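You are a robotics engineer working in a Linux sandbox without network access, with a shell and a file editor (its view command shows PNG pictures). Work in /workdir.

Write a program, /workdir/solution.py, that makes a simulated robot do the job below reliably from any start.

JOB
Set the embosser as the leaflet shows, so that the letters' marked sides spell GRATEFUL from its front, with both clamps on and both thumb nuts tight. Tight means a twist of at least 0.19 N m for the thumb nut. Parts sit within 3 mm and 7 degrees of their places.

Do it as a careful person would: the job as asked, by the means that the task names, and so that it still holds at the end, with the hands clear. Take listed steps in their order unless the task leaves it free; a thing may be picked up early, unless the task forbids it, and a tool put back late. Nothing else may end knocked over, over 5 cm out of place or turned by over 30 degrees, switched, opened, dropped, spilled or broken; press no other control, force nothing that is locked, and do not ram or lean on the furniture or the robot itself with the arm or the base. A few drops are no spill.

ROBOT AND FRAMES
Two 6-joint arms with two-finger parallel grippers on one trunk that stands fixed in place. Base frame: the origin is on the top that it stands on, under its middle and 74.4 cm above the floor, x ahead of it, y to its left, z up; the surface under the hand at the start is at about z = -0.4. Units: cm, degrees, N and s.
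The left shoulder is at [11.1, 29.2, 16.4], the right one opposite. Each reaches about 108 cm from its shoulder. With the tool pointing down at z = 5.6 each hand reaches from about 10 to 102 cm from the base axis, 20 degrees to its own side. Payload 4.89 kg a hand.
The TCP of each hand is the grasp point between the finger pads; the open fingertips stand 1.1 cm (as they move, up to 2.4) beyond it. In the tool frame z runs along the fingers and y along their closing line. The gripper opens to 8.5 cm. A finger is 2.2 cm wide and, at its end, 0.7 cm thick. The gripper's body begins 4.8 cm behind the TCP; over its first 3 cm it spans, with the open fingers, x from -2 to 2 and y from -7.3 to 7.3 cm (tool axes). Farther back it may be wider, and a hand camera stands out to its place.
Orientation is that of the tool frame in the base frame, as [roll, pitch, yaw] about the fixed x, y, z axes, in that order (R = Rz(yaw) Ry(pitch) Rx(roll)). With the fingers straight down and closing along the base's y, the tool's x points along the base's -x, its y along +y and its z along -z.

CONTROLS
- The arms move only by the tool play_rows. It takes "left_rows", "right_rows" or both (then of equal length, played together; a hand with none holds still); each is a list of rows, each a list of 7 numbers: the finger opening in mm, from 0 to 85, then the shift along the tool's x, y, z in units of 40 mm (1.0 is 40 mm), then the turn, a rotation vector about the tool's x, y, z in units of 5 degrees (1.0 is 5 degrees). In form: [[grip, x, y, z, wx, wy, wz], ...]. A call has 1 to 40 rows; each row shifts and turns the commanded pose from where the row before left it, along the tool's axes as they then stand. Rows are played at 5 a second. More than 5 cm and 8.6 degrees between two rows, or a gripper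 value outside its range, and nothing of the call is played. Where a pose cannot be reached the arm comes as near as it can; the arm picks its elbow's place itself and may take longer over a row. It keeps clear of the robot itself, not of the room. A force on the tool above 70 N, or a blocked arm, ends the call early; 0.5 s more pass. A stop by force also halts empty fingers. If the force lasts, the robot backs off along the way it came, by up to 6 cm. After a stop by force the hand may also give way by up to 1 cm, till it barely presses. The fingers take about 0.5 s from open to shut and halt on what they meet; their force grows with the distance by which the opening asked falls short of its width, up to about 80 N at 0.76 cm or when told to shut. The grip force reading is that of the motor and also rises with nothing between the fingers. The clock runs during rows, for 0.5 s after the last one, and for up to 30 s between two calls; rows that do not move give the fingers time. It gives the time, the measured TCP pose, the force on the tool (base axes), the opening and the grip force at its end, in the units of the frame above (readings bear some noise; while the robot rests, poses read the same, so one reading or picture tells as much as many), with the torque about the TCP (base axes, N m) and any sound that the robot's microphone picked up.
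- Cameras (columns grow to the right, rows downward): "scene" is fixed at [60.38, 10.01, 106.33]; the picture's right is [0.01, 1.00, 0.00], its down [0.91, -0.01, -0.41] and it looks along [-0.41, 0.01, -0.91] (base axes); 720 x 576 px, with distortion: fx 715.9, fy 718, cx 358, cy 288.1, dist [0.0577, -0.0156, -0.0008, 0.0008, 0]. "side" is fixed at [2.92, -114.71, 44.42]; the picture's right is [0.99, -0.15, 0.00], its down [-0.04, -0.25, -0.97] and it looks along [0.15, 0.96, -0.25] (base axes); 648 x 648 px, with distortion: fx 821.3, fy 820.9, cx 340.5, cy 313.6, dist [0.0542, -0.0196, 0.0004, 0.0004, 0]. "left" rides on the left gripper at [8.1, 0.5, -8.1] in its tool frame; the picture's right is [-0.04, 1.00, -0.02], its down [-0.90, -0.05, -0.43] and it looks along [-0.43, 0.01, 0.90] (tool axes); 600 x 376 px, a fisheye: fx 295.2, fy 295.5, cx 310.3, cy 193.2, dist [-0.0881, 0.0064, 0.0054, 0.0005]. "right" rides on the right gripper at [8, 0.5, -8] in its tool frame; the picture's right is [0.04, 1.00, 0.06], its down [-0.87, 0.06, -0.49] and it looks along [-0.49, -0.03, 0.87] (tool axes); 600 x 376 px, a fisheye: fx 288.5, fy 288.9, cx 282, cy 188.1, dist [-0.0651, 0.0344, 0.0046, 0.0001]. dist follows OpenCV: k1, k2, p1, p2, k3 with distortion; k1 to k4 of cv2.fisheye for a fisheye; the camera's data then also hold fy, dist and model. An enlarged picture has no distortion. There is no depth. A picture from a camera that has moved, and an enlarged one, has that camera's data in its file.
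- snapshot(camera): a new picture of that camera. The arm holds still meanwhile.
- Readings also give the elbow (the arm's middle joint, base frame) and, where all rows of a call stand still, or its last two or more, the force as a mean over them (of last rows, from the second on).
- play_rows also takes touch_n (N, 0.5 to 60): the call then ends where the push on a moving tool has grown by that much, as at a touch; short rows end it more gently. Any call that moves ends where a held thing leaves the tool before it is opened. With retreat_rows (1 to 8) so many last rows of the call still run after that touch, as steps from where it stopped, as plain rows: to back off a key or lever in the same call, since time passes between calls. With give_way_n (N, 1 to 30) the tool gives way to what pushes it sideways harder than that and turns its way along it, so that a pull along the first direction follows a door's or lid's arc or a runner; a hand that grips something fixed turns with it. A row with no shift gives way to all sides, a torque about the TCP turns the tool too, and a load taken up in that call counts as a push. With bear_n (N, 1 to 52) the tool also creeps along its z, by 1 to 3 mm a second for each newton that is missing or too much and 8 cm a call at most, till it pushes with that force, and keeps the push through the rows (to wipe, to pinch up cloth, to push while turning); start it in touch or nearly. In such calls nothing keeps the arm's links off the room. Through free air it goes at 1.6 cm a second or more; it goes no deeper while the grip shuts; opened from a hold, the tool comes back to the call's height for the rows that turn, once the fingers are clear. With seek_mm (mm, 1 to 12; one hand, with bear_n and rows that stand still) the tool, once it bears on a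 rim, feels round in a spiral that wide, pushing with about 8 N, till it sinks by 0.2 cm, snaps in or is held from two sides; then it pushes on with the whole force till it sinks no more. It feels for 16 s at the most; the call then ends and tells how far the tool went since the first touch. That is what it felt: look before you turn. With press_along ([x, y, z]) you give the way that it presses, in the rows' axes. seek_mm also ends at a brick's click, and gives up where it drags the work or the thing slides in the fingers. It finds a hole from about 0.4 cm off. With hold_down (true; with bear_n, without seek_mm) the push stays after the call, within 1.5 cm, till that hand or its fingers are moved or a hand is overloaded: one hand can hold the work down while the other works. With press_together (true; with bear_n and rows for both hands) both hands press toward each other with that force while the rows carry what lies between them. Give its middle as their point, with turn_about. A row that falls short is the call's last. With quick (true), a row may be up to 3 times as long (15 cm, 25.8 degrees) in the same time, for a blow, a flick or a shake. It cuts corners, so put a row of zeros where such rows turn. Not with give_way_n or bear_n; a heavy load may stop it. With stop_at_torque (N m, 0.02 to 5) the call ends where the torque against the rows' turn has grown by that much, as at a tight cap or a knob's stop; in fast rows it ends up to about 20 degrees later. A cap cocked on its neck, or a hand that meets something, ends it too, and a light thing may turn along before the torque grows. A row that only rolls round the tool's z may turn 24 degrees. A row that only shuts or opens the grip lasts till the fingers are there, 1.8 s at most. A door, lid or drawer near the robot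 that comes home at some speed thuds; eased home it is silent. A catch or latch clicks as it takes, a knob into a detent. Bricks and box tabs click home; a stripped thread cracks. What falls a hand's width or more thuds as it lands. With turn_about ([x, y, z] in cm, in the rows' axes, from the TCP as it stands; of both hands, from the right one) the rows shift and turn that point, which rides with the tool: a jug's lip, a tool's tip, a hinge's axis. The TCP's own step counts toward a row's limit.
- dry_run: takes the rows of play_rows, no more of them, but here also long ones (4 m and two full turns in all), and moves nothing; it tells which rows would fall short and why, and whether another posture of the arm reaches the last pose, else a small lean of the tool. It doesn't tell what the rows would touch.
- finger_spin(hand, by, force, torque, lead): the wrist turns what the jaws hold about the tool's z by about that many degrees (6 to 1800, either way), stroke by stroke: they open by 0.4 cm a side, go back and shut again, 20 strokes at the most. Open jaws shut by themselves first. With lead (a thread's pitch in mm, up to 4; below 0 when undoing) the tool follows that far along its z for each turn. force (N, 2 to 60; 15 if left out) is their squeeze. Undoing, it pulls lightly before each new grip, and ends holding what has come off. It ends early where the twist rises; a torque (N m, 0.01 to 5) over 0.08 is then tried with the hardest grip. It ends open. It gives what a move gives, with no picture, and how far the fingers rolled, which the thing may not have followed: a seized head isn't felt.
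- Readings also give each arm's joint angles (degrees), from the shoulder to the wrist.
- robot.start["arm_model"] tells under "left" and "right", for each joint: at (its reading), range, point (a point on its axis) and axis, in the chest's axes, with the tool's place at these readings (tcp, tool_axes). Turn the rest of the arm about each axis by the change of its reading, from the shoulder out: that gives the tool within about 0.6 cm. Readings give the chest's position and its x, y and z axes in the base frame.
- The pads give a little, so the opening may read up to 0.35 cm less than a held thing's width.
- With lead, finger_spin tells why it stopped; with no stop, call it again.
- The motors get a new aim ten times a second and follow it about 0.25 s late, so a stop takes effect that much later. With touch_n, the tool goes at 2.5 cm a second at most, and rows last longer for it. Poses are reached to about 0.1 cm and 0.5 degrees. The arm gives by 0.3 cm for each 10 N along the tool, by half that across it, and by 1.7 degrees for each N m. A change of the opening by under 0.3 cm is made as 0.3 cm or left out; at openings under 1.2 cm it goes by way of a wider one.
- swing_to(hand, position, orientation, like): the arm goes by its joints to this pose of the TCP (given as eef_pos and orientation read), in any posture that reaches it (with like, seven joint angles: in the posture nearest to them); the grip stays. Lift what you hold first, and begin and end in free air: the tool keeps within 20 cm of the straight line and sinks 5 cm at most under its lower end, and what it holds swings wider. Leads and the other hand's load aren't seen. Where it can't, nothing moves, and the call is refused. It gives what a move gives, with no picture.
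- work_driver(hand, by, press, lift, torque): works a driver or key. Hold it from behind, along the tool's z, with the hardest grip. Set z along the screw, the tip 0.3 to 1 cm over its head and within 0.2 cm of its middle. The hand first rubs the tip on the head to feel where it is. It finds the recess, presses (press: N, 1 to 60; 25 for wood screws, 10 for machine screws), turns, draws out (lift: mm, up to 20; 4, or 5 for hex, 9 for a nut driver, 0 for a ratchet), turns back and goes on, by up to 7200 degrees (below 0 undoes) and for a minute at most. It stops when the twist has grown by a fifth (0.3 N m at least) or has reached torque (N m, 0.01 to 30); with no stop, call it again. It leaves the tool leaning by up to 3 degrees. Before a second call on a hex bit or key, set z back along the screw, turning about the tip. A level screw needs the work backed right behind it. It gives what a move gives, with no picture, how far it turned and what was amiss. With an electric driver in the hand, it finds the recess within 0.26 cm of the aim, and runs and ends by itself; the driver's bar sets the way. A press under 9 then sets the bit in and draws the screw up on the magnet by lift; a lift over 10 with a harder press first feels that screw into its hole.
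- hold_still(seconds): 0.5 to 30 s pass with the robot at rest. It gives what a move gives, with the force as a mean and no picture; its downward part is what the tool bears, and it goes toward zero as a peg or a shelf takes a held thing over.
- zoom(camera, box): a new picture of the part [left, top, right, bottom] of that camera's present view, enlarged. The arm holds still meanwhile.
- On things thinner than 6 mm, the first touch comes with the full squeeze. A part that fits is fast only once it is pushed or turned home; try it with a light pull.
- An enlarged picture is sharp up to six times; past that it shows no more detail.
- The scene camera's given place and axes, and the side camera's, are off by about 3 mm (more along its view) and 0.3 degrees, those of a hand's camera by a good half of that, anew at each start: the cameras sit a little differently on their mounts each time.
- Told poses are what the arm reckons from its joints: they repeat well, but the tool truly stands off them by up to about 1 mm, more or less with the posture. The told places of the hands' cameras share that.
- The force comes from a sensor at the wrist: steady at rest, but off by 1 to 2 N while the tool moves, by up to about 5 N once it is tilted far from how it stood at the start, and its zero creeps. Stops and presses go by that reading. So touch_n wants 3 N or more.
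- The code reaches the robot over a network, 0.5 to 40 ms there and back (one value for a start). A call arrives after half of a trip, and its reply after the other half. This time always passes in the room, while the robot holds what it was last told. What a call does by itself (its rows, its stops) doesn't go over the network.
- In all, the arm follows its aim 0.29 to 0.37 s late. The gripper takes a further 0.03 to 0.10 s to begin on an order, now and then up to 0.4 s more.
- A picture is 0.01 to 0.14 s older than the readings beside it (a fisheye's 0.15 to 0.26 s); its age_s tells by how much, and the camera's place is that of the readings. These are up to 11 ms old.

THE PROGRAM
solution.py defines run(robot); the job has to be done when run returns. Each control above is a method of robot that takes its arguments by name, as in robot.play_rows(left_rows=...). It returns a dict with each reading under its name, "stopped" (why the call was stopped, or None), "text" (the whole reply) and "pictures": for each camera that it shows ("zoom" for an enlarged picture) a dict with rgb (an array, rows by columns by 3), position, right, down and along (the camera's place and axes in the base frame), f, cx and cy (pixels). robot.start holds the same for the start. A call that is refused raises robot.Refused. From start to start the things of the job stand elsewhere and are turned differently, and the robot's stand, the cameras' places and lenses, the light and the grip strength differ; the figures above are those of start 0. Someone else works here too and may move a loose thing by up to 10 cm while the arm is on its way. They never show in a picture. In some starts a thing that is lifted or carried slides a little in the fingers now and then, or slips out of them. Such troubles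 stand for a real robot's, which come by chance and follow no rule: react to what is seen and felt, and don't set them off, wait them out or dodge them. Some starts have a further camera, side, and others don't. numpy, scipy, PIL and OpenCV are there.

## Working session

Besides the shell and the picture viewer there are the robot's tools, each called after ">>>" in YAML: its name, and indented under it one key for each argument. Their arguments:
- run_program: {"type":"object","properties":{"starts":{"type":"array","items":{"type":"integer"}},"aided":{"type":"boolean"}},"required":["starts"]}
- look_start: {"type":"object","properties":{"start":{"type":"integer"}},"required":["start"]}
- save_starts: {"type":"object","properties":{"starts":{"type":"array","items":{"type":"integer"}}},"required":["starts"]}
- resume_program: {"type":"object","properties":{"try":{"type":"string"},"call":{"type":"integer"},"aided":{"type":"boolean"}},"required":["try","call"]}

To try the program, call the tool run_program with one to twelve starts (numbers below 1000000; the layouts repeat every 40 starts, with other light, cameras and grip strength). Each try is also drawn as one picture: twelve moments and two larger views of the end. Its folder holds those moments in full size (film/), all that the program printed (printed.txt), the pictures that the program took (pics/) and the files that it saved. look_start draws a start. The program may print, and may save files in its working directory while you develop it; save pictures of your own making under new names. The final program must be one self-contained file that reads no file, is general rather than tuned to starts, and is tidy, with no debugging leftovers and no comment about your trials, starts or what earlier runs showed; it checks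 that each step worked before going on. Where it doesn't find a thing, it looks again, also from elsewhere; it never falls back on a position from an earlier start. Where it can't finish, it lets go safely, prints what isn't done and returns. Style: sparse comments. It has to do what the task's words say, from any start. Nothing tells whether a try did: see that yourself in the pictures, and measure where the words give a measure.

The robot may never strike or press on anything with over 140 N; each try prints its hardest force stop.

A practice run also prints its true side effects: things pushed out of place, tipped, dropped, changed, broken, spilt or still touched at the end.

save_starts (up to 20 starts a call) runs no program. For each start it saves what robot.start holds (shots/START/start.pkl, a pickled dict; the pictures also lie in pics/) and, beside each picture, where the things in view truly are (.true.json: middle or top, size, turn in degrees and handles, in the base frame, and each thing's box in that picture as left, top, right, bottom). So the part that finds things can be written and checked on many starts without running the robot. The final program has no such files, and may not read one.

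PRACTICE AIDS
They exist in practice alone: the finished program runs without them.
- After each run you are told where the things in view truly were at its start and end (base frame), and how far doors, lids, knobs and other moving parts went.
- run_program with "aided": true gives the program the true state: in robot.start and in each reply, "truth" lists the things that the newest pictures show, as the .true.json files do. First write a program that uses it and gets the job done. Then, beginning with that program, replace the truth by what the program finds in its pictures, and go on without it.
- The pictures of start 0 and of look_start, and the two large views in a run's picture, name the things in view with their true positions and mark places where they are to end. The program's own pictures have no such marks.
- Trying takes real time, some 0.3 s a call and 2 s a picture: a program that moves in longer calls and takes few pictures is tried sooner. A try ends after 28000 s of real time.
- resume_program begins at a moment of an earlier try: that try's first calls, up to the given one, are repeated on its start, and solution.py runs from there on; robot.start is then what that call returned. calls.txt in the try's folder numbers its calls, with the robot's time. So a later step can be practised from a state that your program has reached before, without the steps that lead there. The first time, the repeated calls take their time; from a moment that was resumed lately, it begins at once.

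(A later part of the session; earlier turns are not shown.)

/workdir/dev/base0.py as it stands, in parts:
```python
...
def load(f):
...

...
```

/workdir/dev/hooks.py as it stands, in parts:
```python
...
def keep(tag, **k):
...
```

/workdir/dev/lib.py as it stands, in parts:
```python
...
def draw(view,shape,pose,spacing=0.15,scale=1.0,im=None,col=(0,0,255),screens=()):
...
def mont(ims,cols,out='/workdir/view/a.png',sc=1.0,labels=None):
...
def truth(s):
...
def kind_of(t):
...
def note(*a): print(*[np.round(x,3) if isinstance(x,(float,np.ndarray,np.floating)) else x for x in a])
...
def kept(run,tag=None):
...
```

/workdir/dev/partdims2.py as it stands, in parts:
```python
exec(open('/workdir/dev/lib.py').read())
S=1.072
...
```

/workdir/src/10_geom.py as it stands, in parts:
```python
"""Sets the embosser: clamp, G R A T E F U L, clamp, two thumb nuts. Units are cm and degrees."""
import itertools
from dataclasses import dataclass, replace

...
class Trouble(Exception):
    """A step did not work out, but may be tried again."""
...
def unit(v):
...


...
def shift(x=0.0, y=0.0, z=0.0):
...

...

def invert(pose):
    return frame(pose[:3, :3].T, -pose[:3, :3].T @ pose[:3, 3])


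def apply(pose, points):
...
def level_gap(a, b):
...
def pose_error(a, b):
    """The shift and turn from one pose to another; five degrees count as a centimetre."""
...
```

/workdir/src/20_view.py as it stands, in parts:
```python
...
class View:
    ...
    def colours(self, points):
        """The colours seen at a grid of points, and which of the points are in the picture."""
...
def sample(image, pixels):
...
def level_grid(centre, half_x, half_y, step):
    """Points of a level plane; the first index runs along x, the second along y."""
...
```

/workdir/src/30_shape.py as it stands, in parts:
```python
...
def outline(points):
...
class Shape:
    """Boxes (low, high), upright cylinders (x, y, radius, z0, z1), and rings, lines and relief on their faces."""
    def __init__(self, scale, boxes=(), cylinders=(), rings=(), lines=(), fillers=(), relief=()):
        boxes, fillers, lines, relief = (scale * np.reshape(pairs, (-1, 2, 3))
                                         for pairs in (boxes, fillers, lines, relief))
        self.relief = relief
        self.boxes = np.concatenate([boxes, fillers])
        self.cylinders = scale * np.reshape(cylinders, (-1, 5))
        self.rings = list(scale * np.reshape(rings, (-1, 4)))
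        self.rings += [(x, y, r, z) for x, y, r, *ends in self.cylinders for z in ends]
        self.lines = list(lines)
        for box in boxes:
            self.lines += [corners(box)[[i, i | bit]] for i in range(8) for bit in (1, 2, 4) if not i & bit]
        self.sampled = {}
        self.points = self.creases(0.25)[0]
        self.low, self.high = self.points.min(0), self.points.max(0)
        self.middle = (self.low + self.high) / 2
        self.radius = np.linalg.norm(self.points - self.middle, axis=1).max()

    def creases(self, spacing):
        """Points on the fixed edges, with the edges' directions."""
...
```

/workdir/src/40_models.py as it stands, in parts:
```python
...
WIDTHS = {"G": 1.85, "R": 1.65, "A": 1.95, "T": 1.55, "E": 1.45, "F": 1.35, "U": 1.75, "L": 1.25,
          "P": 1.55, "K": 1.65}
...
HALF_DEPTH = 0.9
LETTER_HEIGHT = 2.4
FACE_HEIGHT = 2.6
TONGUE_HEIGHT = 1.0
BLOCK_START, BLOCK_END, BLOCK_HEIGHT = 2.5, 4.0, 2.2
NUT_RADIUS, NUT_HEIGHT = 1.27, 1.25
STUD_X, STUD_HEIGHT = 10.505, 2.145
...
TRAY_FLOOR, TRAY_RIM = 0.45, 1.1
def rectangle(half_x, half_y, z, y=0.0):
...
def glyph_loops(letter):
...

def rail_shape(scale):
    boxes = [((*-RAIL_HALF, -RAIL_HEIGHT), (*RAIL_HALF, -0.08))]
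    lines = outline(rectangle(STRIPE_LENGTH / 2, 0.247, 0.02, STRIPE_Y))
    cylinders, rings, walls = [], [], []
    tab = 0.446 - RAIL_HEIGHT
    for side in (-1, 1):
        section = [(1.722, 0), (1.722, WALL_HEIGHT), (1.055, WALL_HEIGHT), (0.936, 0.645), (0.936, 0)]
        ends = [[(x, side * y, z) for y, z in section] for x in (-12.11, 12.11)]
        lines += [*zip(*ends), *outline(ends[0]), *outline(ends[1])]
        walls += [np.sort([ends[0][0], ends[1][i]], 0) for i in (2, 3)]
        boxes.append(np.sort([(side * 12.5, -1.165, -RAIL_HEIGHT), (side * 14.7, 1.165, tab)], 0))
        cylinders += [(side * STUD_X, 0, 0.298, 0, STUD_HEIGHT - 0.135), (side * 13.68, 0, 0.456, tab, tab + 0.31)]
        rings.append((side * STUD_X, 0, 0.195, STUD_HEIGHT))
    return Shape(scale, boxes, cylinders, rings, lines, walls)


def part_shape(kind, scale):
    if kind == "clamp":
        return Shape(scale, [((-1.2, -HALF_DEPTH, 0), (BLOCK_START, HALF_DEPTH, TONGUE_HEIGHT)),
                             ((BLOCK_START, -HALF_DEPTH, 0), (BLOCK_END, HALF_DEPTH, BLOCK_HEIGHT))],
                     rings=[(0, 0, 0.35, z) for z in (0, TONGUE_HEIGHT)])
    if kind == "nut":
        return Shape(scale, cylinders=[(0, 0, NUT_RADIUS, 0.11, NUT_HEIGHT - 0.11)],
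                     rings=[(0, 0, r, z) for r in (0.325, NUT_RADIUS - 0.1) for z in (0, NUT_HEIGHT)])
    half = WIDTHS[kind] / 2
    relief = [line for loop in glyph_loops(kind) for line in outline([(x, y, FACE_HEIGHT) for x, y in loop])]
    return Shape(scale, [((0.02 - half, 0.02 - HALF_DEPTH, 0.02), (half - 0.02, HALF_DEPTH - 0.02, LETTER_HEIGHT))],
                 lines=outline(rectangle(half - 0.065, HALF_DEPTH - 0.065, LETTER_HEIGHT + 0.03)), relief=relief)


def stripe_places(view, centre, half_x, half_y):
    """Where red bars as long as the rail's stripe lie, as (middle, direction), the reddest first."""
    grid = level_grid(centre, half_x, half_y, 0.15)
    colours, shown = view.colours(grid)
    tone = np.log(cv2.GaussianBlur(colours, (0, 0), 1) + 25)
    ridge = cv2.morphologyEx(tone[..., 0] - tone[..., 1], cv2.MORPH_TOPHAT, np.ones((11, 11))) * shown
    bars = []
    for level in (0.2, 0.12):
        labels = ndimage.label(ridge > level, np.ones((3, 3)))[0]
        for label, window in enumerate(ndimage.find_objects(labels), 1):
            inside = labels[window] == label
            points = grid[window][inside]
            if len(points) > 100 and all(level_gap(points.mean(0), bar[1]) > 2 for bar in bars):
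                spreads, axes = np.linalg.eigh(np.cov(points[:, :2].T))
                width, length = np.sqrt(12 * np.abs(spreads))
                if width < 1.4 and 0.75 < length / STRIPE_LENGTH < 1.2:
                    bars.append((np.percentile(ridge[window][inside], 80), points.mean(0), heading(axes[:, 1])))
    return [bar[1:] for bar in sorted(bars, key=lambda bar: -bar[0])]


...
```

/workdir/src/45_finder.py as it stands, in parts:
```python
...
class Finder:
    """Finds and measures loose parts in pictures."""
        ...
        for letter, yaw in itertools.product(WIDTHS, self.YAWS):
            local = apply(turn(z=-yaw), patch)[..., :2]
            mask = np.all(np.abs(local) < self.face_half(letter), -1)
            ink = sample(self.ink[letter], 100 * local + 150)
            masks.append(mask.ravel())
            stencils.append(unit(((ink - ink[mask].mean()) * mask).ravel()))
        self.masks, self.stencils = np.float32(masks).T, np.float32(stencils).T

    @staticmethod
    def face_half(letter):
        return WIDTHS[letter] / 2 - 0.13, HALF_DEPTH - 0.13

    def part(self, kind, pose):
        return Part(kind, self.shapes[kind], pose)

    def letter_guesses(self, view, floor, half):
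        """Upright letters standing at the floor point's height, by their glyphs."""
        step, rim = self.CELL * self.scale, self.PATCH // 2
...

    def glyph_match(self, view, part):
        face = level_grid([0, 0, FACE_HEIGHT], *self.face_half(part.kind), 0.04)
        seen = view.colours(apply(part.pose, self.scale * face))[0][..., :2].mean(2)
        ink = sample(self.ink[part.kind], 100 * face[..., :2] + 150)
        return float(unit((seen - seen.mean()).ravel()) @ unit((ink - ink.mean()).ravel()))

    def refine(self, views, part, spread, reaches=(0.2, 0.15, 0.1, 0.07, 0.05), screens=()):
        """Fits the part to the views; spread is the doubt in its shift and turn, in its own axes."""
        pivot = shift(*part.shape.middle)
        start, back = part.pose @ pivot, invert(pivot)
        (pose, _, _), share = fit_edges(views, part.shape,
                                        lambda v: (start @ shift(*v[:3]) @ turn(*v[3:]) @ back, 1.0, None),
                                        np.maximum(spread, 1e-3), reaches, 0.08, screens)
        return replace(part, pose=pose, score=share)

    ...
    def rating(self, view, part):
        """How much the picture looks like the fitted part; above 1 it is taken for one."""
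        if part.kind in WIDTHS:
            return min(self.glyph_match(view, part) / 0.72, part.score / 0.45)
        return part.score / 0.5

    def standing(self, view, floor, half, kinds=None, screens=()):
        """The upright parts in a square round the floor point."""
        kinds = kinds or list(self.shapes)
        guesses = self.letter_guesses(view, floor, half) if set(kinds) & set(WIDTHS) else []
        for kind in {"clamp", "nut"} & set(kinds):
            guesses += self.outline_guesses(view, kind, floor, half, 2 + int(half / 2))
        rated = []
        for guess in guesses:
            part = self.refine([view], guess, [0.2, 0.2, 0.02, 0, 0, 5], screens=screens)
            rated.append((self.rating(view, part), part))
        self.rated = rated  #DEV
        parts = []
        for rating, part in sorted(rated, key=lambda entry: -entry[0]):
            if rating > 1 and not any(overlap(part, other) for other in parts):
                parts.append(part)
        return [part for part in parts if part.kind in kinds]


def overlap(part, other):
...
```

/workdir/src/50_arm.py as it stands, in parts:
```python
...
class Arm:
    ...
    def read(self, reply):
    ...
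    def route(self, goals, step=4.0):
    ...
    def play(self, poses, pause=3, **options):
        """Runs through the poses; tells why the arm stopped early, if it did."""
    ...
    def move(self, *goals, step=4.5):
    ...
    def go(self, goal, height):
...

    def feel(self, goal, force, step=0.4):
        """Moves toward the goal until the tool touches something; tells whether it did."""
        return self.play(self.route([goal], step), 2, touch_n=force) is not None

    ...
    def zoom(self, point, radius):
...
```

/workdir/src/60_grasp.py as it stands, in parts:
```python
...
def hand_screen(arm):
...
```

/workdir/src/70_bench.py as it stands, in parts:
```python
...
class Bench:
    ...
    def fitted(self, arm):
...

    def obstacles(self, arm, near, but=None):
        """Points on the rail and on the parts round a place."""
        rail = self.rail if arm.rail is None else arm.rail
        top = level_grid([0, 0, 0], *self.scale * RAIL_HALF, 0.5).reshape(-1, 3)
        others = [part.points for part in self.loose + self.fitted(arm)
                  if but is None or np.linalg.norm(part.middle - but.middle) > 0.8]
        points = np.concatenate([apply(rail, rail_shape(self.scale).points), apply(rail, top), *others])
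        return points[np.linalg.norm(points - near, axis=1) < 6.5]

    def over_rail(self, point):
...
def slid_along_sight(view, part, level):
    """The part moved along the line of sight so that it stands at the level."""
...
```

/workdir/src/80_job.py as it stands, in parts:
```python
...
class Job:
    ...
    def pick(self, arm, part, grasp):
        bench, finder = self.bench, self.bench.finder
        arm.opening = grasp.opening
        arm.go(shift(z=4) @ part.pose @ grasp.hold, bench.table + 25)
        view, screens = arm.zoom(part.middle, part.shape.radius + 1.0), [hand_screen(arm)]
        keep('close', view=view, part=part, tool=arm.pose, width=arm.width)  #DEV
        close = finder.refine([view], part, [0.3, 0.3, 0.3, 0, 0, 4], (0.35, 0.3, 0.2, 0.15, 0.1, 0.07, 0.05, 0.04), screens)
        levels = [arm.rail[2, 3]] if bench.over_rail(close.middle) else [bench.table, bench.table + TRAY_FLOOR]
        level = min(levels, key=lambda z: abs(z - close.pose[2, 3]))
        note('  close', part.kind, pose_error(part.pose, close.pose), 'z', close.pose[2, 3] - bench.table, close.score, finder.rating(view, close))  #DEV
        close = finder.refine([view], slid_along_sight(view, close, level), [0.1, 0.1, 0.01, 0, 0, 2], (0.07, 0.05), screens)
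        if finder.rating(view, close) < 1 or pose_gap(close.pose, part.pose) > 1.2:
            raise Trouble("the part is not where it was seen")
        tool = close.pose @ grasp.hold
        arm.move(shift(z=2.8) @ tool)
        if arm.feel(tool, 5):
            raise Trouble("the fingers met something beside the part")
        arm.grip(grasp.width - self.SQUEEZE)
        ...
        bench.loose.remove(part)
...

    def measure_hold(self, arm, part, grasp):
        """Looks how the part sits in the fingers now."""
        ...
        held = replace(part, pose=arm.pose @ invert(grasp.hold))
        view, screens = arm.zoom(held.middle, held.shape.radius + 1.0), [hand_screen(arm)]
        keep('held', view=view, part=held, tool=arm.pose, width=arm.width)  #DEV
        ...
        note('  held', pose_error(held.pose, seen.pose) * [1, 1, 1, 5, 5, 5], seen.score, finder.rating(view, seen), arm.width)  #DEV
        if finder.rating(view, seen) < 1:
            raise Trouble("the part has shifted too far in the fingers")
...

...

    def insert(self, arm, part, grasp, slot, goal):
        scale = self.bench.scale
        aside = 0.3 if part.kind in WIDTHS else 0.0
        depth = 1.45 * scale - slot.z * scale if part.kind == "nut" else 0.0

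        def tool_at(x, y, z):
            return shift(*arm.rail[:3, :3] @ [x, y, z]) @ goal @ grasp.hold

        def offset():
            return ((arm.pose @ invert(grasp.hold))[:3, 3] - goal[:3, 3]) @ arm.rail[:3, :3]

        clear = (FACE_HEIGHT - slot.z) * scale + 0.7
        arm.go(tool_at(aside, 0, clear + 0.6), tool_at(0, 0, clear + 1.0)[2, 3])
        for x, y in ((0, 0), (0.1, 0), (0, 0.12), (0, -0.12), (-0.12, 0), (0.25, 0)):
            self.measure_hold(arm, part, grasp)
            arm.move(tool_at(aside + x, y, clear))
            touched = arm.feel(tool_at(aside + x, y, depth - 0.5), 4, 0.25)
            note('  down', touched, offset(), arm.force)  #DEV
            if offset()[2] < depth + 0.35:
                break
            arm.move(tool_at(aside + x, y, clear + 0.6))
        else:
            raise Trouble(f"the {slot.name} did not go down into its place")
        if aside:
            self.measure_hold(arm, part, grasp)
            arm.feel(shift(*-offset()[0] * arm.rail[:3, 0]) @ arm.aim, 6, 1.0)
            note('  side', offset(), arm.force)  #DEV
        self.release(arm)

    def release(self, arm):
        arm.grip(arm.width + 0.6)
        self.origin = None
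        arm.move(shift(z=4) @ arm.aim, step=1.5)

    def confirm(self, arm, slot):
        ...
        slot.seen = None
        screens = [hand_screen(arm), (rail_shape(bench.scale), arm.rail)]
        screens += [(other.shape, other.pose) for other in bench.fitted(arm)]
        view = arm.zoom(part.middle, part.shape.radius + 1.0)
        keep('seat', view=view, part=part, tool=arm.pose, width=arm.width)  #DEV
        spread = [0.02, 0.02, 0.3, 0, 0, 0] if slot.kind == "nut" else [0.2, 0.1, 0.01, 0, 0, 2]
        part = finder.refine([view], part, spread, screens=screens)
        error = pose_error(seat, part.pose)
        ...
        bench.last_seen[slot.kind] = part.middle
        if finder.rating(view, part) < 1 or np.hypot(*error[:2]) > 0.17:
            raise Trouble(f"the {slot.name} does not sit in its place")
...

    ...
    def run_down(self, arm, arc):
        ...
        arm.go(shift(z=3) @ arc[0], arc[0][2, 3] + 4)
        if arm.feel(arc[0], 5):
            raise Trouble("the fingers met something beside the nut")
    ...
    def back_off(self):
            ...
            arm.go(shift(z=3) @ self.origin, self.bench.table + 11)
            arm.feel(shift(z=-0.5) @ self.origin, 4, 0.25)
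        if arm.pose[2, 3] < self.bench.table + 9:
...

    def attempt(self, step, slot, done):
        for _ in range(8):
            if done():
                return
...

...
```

```bash
cd /workdir && python3 - <<'E'
p='src/40_models.py'; s=open(p).read()
a=s.index('def part_shape'); b=s.index('def stripe_places')
s=s[:a]+'''def part_shape(kind, scale):
    if kind == "clamp":
        half = HALF_DEPTH - 0.02
        return Shape(scale, [((-1.18, -half, 0), (BLOCK_START, half, TONGUE_HEIGHT)),
                             ((BLOCK_START, -half, 0), (BLOCK_END - 0.02, half, BLOCK_HEIGHT))],
                     rings=[(0, 0, 0.355, z) for z in (0, TONGUE_HEIGHT)])
    if kind == "nut":
        return Shape(scale, cylinders=[(0, 0, NUT_RADIUS, 0.09, NUT_HEIGHT - 0.09)],
                     rings=[(0, 0, r, z) for r in (0.328, NUT_RADIUS - 0.09) for z in (0, NUT_HEIGHT)])
    half = WIDTHS[kind] / 2
    relief = [line for loop in glyph_loops(kind) for line in outline([(x, y, FACE_HEIGHT) for x, y in loop])]
    return Shape(scale, [((-half, -HALF_DEPTH, 0), (half, HALF_DEPTH, LETTER_HEIGHT - 0.04))],
                 lines=outline(rectangle(half - 0.072, HALF_DEPTH - 0.072, LETTER_HEIGHT)), relief=relief)


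'''+s[b:]
s=s.replace('LETTER_HEIGHT = 2.4\n','LETTER_HEIGHT = 2.45\n').replace('NUT_RADIUS, NUT_HEIGHT = 1.27, 1.25','NUT_RADIUS, NUT_HEIGHT = 1.29, 1.25')
open(p,'w').write(s)
p='src/30_shape.py'; s=open(p).read()
s=s.replace("self.points = self.creases(0.25)[0]","self.points = np.concatenate([self.creases(0.25)[0], relief[:, 0]])")
open(p,'w').write(s)
E
cat > dev/heldtest.py <<'E'
exec(open('/workdir/dev/lib.py').read())
import time
F=Finder(1.072); rng=np.random.default_rng(0)
class A: pass
def scr(k):
    a=A(); a.width=k['width']; a.pose=k['tool']; return [hand_screen(a)]
rails={k['side']:k['rail'] for k in kept(15,'cal')}
ims=[]
for k in kept(15,'close held seat'):
    v=k['view']; p=F.part(k['kind'],k['pose'])
    if k['tag']=='close':
        c=F.refine([v],p,[.3,.3,.3,0,0,4],(0.35, 0.3, 0.2, 0.15, 0.1, 0.07, 0.05, 0.04),scr(k)); hold=None
        note('close',k['kind'],c.pose[:3,3],c.score,F.rating(v,c))
    elif k['tag']=='held':
        if hold is None: hold=invert(k['tool'])@c.pose
        p=F.part(k['kind'],k['tool']@hold)
        for i in range(3):
            q=replace(p,pose=p.pose@shift(*(i>0)*rng.normal(0,.1,3)*[1,.2,1])); t=time.time()
            s=F.refine([v],q,[0.15, 0.1, 0.15, .5, 3, 1], (0.25, 0.2, 0.15, 0.1, 0.07, 0.05, 0.04),scr(k))
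            note('   held' if i==0 else '       ',pose_error(p.pose,s.pose)*[1,1,1,5,5,5],s.score,F.rating(v,s),time.time()-t)
        ims.append(draw(v,s.shape,s.pose,.08,screens=scr(k)))
mont(ims[:2]+ims[-6:],4,sc=.7)
E
python3 dev/heldtest.py
```

```text
close clamp [ 28.704 -26.34   -0.045] 0.739 1.479
   held [-0.038 -0.006  0.009  0.021  0.566 -0.043] 0.795 1.589 0.018
        [-0.038 -0.006  0.009  0.018  0.568 -0.043] 0.794 1.588 0.016
        [-0.037 -0.006  0.007  0.017  0.551 -0.041] 0.793 1.586 0.015
   held [ 0.007  0.038 -0.085  0.435 -1.753 -0.249] 0.775 1.551 0.024
        [-0.295  0.035  0.005  0.467  1.213 -0.092] 0.513 1.026 0.015
        [ 0.007  0.038 -0.086  0.437 -1.769 -0.246] 0.776 1.552 0.015
close G [24.492 29.877 -0.078] 0.951 1.295
   held [-0.026  0.041  0.023  0.202  0.64  -0.459] 0.933 1.241 0.03
        [-0.023  0.041  0.028  0.2    0.671 -0.457] 0.938 1.241 0.017
        [-0.026  0.041  0.022  0.2    0.636 -0.465] 0.933 1.241 0.017
   held [ 0.002  0.049  0.035 -0.007  0.553 -0.519] 0.865 1.145 0.029
        [-0.069  0.058 -0.137  0.114 -2.43  -0.519] 0.729 1.077 0.017
        [ 0.004  0.049  0.039 -0.011  0.569 -0.505] 0.865 1.144 0.016
   held [-0.024  0.014  0.002 -0.018  0.374 -0.604] 0.891 1.254 0.03
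        [-0.001  0.011  0.024 -0.106  0.28  -0.516] 0.888 1.253 0.018
        [-0.017  0.013  0.01  -0.042  0.375 -0.563] 0.892 1.254 0.017
close R [27.233 33.21  -0.153] 0.848 1.313
   held [-0.017  0.033  0.064  0.083  0.666 -0.102] 0.873 1.324 0.027
        [-0.005  0.034  0.087  0.121  0.79  -0.157] 0.878 1.325 0.016
        [-0.018  0.033  0.062  0.079  0.655 -0.094] 0.873 1.324 0.015
   held [ 0.009  0.025  0.091 -0.035  0.964 -0.142] 0.833 1.286 0.027
        [ 0.008  0.025  0.089 -0.042  0.952 -0.138] 0.832 1.286 0.016
        [ 0.017  0.024  0.106 -0.036  1.013 -0.173] 0.832 1.286 0.015
   held [-0.022  0.007  0.07   0.055  1.073 -0.082] 0.834 1.301 0.027
        [-0.006  0.003  0.091 -0.023  1.063 -0.15 ] 0.823 1.302 0.016
        [-0.226  0.006  0.113  0.076 -0.991  0.011] 0.532 -0.242 0.015
close A [20.119 33.375 -0.09 ] 0.955 1.269
   held [ 0.054  0.072 -0.032 -0.019 -0.573 -0.55 ] 0.899 1.155 0.026
        [ 0.051  0.072 -0.027 -0.01  -0.607 -0.543] 0.898 1.155 0.015
        [ 0.054  0.072 -0.032 -0.015 -0.577 -0.545] 0.899 1.155 0.015
   held [ 0.096  0.068 -0.    -0.261 -0.561 -0.594] 0.798 1.114 0.026
        [ 0.093  0.068  0.005 -0.274 -0.58  -0.579] 0.799 1.114 0.016
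        [ 0.095  0.067  0.002 -0.274 -0.571 -0.597] 0.796 1.114 0.016
   held [ 0.005  0.065  0.041  0.002  0.029 -0.553] 0.752 1.16 0.027
        [-0.042  0.061  0.064 -0.037  0.593 -0.5  ] 0.75 1.168 0.016
        [ 0.036  0.069  0.018  0.074 -0.24  -0.568] 0.743 1.161 0.015
close T [ 23.698 -27.498  -0.052] 0.967 1.271
   held [ 0.029  0.013  0.025  0.024 -0.314  0.379] 0.961 1.218 0.027
        [ 0.028  0.013  0.027  0.037 -0.331  0.38 ] 0.961 1.218 0.016
        [ 0.027  0.013  0.029  0.036 -0.337  0.377] 0.961 1.219 0.015
   held [ 0.013 -0.004  0.034 -0.133 -0.675  0.224] 0.864 1.022 0.027
        [ 0.012 -0.004  0.035 -0.117 -0.68   0.233] 0.863 1.022 0.016
        [ 0.01  -0.005  0.039 -0.143 -0.695  0.229] 0.861 1.019 0.015
   held [-0.012 -0.013  0.043  0.064 -0.192  0.242] 0.721 1.036 0.027
        [-0.005 -0.01   0.039  0.116 -0.26   0.252] 0.723 1.036 0.015
        [ 0.053 -0.014  0.065  0.013 -3.643  0.483] 0.638 1.175 0.015
```

```bash
cd /workdir && python3 - <<'E'
p='src/45_finder.py'; s=open(p).read()
a=s.index('    def glyph_match'); b=s.index('    def refine')
s=s[:a]+'''    def glyph_match(self, view, part):
        face = level_grid([0, 0, LETTER_HEIGHT], *self.face_half(part.kind), 0.04)
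        seen = view.colours(apply(part.pose, self.scale * face))[0][..., :2].mean(2)
        sight = apply(invert(part.pose), view.eye) / self.scale - face
        raised = face + sight * (FACE_HEIGHT - LETTER_HEIGHT - 0.03) / np.maximum(sight[..., 2:], 1)
        ink = sample(self.ink[part.kind], 100 * raised[..., :2] + 150)
        return float(unit((seen - seen.mean()).ravel()) @ unit((ink - ink.mean()).ravel()))

'''+s[b:]
s=s.replace('''    @staticmethod
    def tint''','''    def locate(self, view, part, changes, spread, screens):
        """The best of the fits that begin at these changes of the part's pose."""
        pivot = shift(*part.shape.middle)
        starts = [replace(part, pose=part.pose @ pivot @ change @ invert(pivot)) for change in changes]
        fits = [self.refine([view], start, spread, (0.2, 0.14, 0.1, 0.07, 0.05), screens) for start in starts]
        return self.refine([view], max(fits, key=lambda fit: fit.score), spread, (0.06, 0.05), screens)

    @staticmethod
    def tint''')
open(p,'w').write(s)
E
cat > dev/stocktest.py <<'E'
exec(open('/workdir/dev/lib.py').read())
import time
SC=np.load('dev/scales2.npy')
for r in map(int,sys.argv[1:]):
  for k in kept(r,'stock'):
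    F=Finder(SC[k['start']%40]); t=time.time()
    P=F.standing(k['view'],k['floor'],12.0); T=[x for x in truth(k['start']) if kind_of(x)]
    print(k['file'][-28:],'%.1fs'%(time.time()-t))
    for rt,p in F.rated:
        ok=any(kind_of(x)==p.kind and level_gap(x['centre'],p.middle)<1.2 for x in T)
        if rt>.85 and p.kind not in WIDTHS: note('   ',p.kind,ok,rt,np.array(F.tint(k['view'],p)),p in P)
    print('   ',' '.join(f'{p.kind}:{F.glyph_match(k["view"],p):.2f}/{p.score:.2f}'+('' if p in P else '*') for rt,p in F.rated if p.kind in WIDTHS and rt>.8))
E
python3 dev/stocktest.py 15
```

```text
015_start7/pics/006_zoom.png 1.0s
    nut False 0.922 [0.454 0.031] False
    U:0.96/0.82 K:0.88/0.69 F:0.95/0.77 A:0.96/0.91 R:0.95/0.91 E:0.91/0.88 L:0.97/0.74 P:0.96/0.81 G:0.95/0.88
015_start7/pics/007_zoom.png 0.8s
    clamp False 1.034 [ 0.295 -0.654] True
    clamp False 0.884 [ 0.272 -0.569] False
    clamp False 0.867 [-0.135  0.004] False
    clamp False 1.011 [ 0.263 -0.568] True
    clamp False 0.971 [ 0.236 -0.544] False
    nut False 0.9 [-0.046 -0.015] False
    
015_start7/pics/008_zoom.png 0.8s
    clamp True 1.531 [-0.033 -0.448] True
    clamp True 1.53 [-0.036 -0.433] True
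    nut True 1.635 [0.934 0.17 ] True
    nut True 1.614 [0.914 0.008] True
    T:0.96/0.89 L:0.77/0.37*
015_start7/pics/035_zoom.png 0.9s
    clamp True 1.417 [-0.039 -0.295] True
    clamp True 1.427 [-0.043 -0.366] True
    nut True 1.223 [0.908 0.834] True
    nut True 1.299 [0.915 0.223] True
    T:0.98/0.73
015_start7/pics/084_zoom.png 0.8s
    clamp False 0.93 [0.277 0.839] False
    nut False 0.871 [ 0.434 -0.023] False
    nut False 0.916 [ 0.453 -0.126] False
    A:0.97/0.80 F:0.97/0.78 L:0.98/0.81 L:0.89/0.36* L:0.90/0.37* G:0.97/0.80 U:0.98/0.78 K:0.94/0.58 P:0.97/0.84 R:0.96/0.80 E:0.94/0.87
015_start7/pics/108_zoom.png 0.8s
    nut False 0.97 [ 0.449 -0.045] False
    nut False 1.08 [ 0.431 -0.15 ] False
    F:0.97/0.88 L:0.98/0.79 A:0.97/0.81 K:0.95/0.53 L:0.87/0.37* L:0.86/0.69 P:0.97/0.75 R:0.96/0.78 E:0.94/0.87 L:0.91/0.42*
015_start7/pics/131_zoom.png 0.8s
    clamp False 0.898 [ 0.287 -0.944] False
    clamp False 1.067 [-0.044 -1.061] True
    nut False 0.885 [ 0.44  -0.162] False
    F:0.97/0.74 L:0.97/0.78 K:0.94/0.54 A:0.97/0.82 P:0.97/0.77 U:0.94/0.76
015_start7/pics/159_zoom.png 0.8s
    clamp True 1.29 [-0.038 -0.394] True
    clamp False 0.902 [-1.000e-03 -1.081e+00] False
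    nut True 1.143 [0.945 0.689] True
    nut True 1.304 [0.9   0.218] True
    T:0.98/0.75 L:0.86/0.39*
015_start7/pics/181_zoom.png 0.8s
    clamp False 1.285 [-0.081 -0.958] True
    clamp False 1.12 [ 0.197 -0.216] True
    clamp False 0.926 [-0.012 -0.084] False
    clamp False 1.038 [-0.057 -0.331] True
    clamp False 0.913 [-0.058 -0.204] False
    clamp False 1.089 [ 0.445 -0.559] False
    clamp False 1.316 [ 0.44  -0.603] True
    nut False 0.99 [ 0.452 -0.312] False
    nut False 0.94 [ 0.443 -0.537] False
    nut False 0.98 [ 0.427 -0.373] False
    T:0.98/0.61 A:0.94/0.60 R:0.91/0.71 G:0.91/0.66*
```

```bash
cd /workdir && python3 - <<'E'
p='src/45_finder.py'; s=open(p).read()
s=s.replace('''            return min(self.glyph_match(view, part) / 0.72, part.score / 0.45)
        return part.score / 0.5
''','''            return min(self.glyph_match(view, part) / 0.8, part.score / 0.45)
        return part.score / 0.5
''')
s=s.replace('''        for rating, part in sorted(rated, key=lambda entry: -entry[0]):
            if rating > 1 and not any(overlap(part, other) for other in parts):
''','''        for rating, part in sorted(rated, key=lambda entry: -entry[0] - 0.3 * (entry[1].kind in WIDTHS)):
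            yellow = self.tint(view, part)[0]
            fitting = {"clamp": yellow < 0.15, "nut": yellow > 0.5}.get(part.kind, True)
            if rating > 1 and fitting and not any(overlap(part, other) or part.kind == other.kind in WIDTHS for other in parts):
''')
open(p,'w').write(s)
p='src/80_job.py'; s=open(p).read()
a=s.index("        close = finder.refine([view], part, [0.3"); b=s.index("        if finder.rating(view, close) < 1 or")
s=s[:a]+'''        close = finder.locate(view, part, nudges((-0.3, 0, 0.3), (-0.3, 0, 0.3)), [0.3, 0.3, 0.3, 0, 0, 4], screens)
        levels = [arm.rail[2, 3]] if bench.over_rail(close.middle) else [bench.table, bench.table + TRAY_FLOOR]
        level = min(levels, key=lambda z: abs(z - close.pose[2, 3]))
        note('  close', part.kind, pose_error(part.pose, close.pose), 'z', close.pose[2, 3] - bench.table, close.score, finder.rating(view, close))  #DEV
        close = finder.refine([view], slid_along_sight(view, close, level), [0.1, 0.1, 0.01, 0, 0, 2], (0.07, 0.05), screens)
'''+s[b:]
a=s.index("        view, screens = arm.zoom(held.middle"); b=s.index("        if finder.rating(view, seen) < 1:")
s=s[:a]+'''        view, screens = arm.zoom(held.middle, held.shape.radius + 1.0), self.bench.screens(arm)
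        keep('held', view=view, part=held, tool=arm.pose, width=arm.width)  #DEV
        seen = finder.locate(view, held, nudges(np.arange(-0.6, 0.61, 0.15), zs=(-0.5, 0)), [0.15, 0.1, 0.15, 0.5, 3, 1], screens)
        note('  held', pose_error(held.pose, seen.pose) * [1, 1, 1, 5, 5, 5], seen.score, finder.rating(view, seen), arm.width)  #DEV
'''+s[b:]
a=s.index("    def insert("); b=s.index("    def release(")
s=s[:a]+'''    def insert(self, arm, part, grasp, slot, goal):
        scale = self.bench.scale
        letter = part.kind in WIDTHS
        aside = 0.35 if letter or slot.yaw else 0.0
        depth = (1.4 - slot.z) * scale if part.kind == "nut" else 0.0

        def tool_at(x, y, z):
            return shift(*arm.rail[:3, :3] @ [x, y, z]) @ goal @ grasp.hold

        def offset():
            return ((arm.pose @ invert(grasp.hold))[:3, 3] - goal[:3, 3]) @ arm.rail[:3, :3]

        clear = (FACE_HEIGHT - slot.z) * scale + 0.5
        over_stud = (STUD_HEIGHT - slot.z) * scale + 0.15
        arm.go(tool_at(aside, 0, clear + 0.8), tool_at(0, 0, clear + 1.2)[2, 3])
        for x, y in ((0, 0), (0.1, 0), (0, 0.12), (0, -0.12), (-0.12, 0), (0.25, 0)):
            self.measure_hold(arm, part, grasp)
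            arm.move(tool_at(aside + x, y, clear))
            way = [tool_at(aside + x, y, over_stud), tool_at(aside * letter + x, y, over_stud), tool_at(aside * letter + x, y, depth - 0.5)]
            touched = arm.feel(way, 4, 0.25)
            note('  down', touched, offset(), arm.force)  #DEV
            if offset()[2] < depth + 0.4:
                break
            arm.move(tool_at(aside + x, y, clear + 0.6))
        else:
            raise Trouble(f"the {slot.name} did not go down into its place")
        if letter:
            self.measure_hold(arm, part, grasp)
            touched = arm.feel([shift(*-(offset()[0] + 0.1) * arm.rail[:3, 0]) @ arm.aim], 8, 0.2)
            note('  side', touched, offset(), arm.force)  #DEV
        self.release(arm)

'''+s[b:]
s=s.replace('''        screens = [hand_screen(arm), (rail_shape(bench.scale), arm.rail)]
        screens += [(other.shape, other.pose) for other in bench.fitted(arm)]
''','')
s=s.replace("part = finder.refine([view], part, spread, screens=screens)","""changes = nudges(zs=(-0.3, 0, 0.3)) if slot.kind == "nut" else nudges((-0.3, -0.15, 0, 0.15))
        part = finder.locate(view, part, changes, spread, bench.screens(arm))""")
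s=s.replace("np.hypot(*error[:2]) > 0.17","np.hypot(*error[:2]) > 0.27")
s=s.replace("arm.feel(tool, 5)","arm.feel([tool], 5)").replace("arm.feel(arc[0], 5)","arm.feel(arc[:1], 5)").replace("arm.feel(shift(z=-0.5) @ self.origin, 4","arm.feel([shift(z=-0.5) @ self.origin], 4")
s=s.replace("        for _ in range(8):\n            if done()","        for _ in range(4):\n            if done()")
open(p,'w').write(s)
p='src/50_arm.py'; s=open(p).read()
s=s.replace('''    def feel(self, goal, force, step=0.4):
        """Moves toward the goal until the tool touches something; tells whether it did."""
        return self.play(self.route([goal], step)''','''    def feel(self, goals, force, step=0.4):
        """Moves through the goals until the tool touches something; tells whether it did."""
        return self.play(self.route(goals, step)''')
open(p,'w').write(s)
p='src/70_bench.py'; s=open(p).read()
s=s.replace('''    def obstacles(self''','''    def screens(self, arm):
        """What may hide a part from the arm's camera."""
        return [hand_screen(arm), (rail_shape(self.scale), arm.rail), *((part.shape, part.pose) for part in self.fitted(arm))]

    def obstacles(self''')
open(p,'w').write(s)
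p='src/10_geom.py'; s=open(p).read()
s=s.replace('''def invert(pose)''','''def nudges(xs=(0,), ys=(0,), zs=(0,)):
    return [shift(*step) for step in itertools.product(xs, ys, zs)]


def invert(pose)''').replace("import itertools\n","import functools\nimport itertools\n")
open(p,'w').write(s)
p='src/40_models.py'; s=open(p).read()
s=s.replace("def rail_shape(scale):","@functools.cache\ndef rail_shape(scale):")
open(p,'w').write(s)
E
./build.sh
```

```text
1460 solution.py
```

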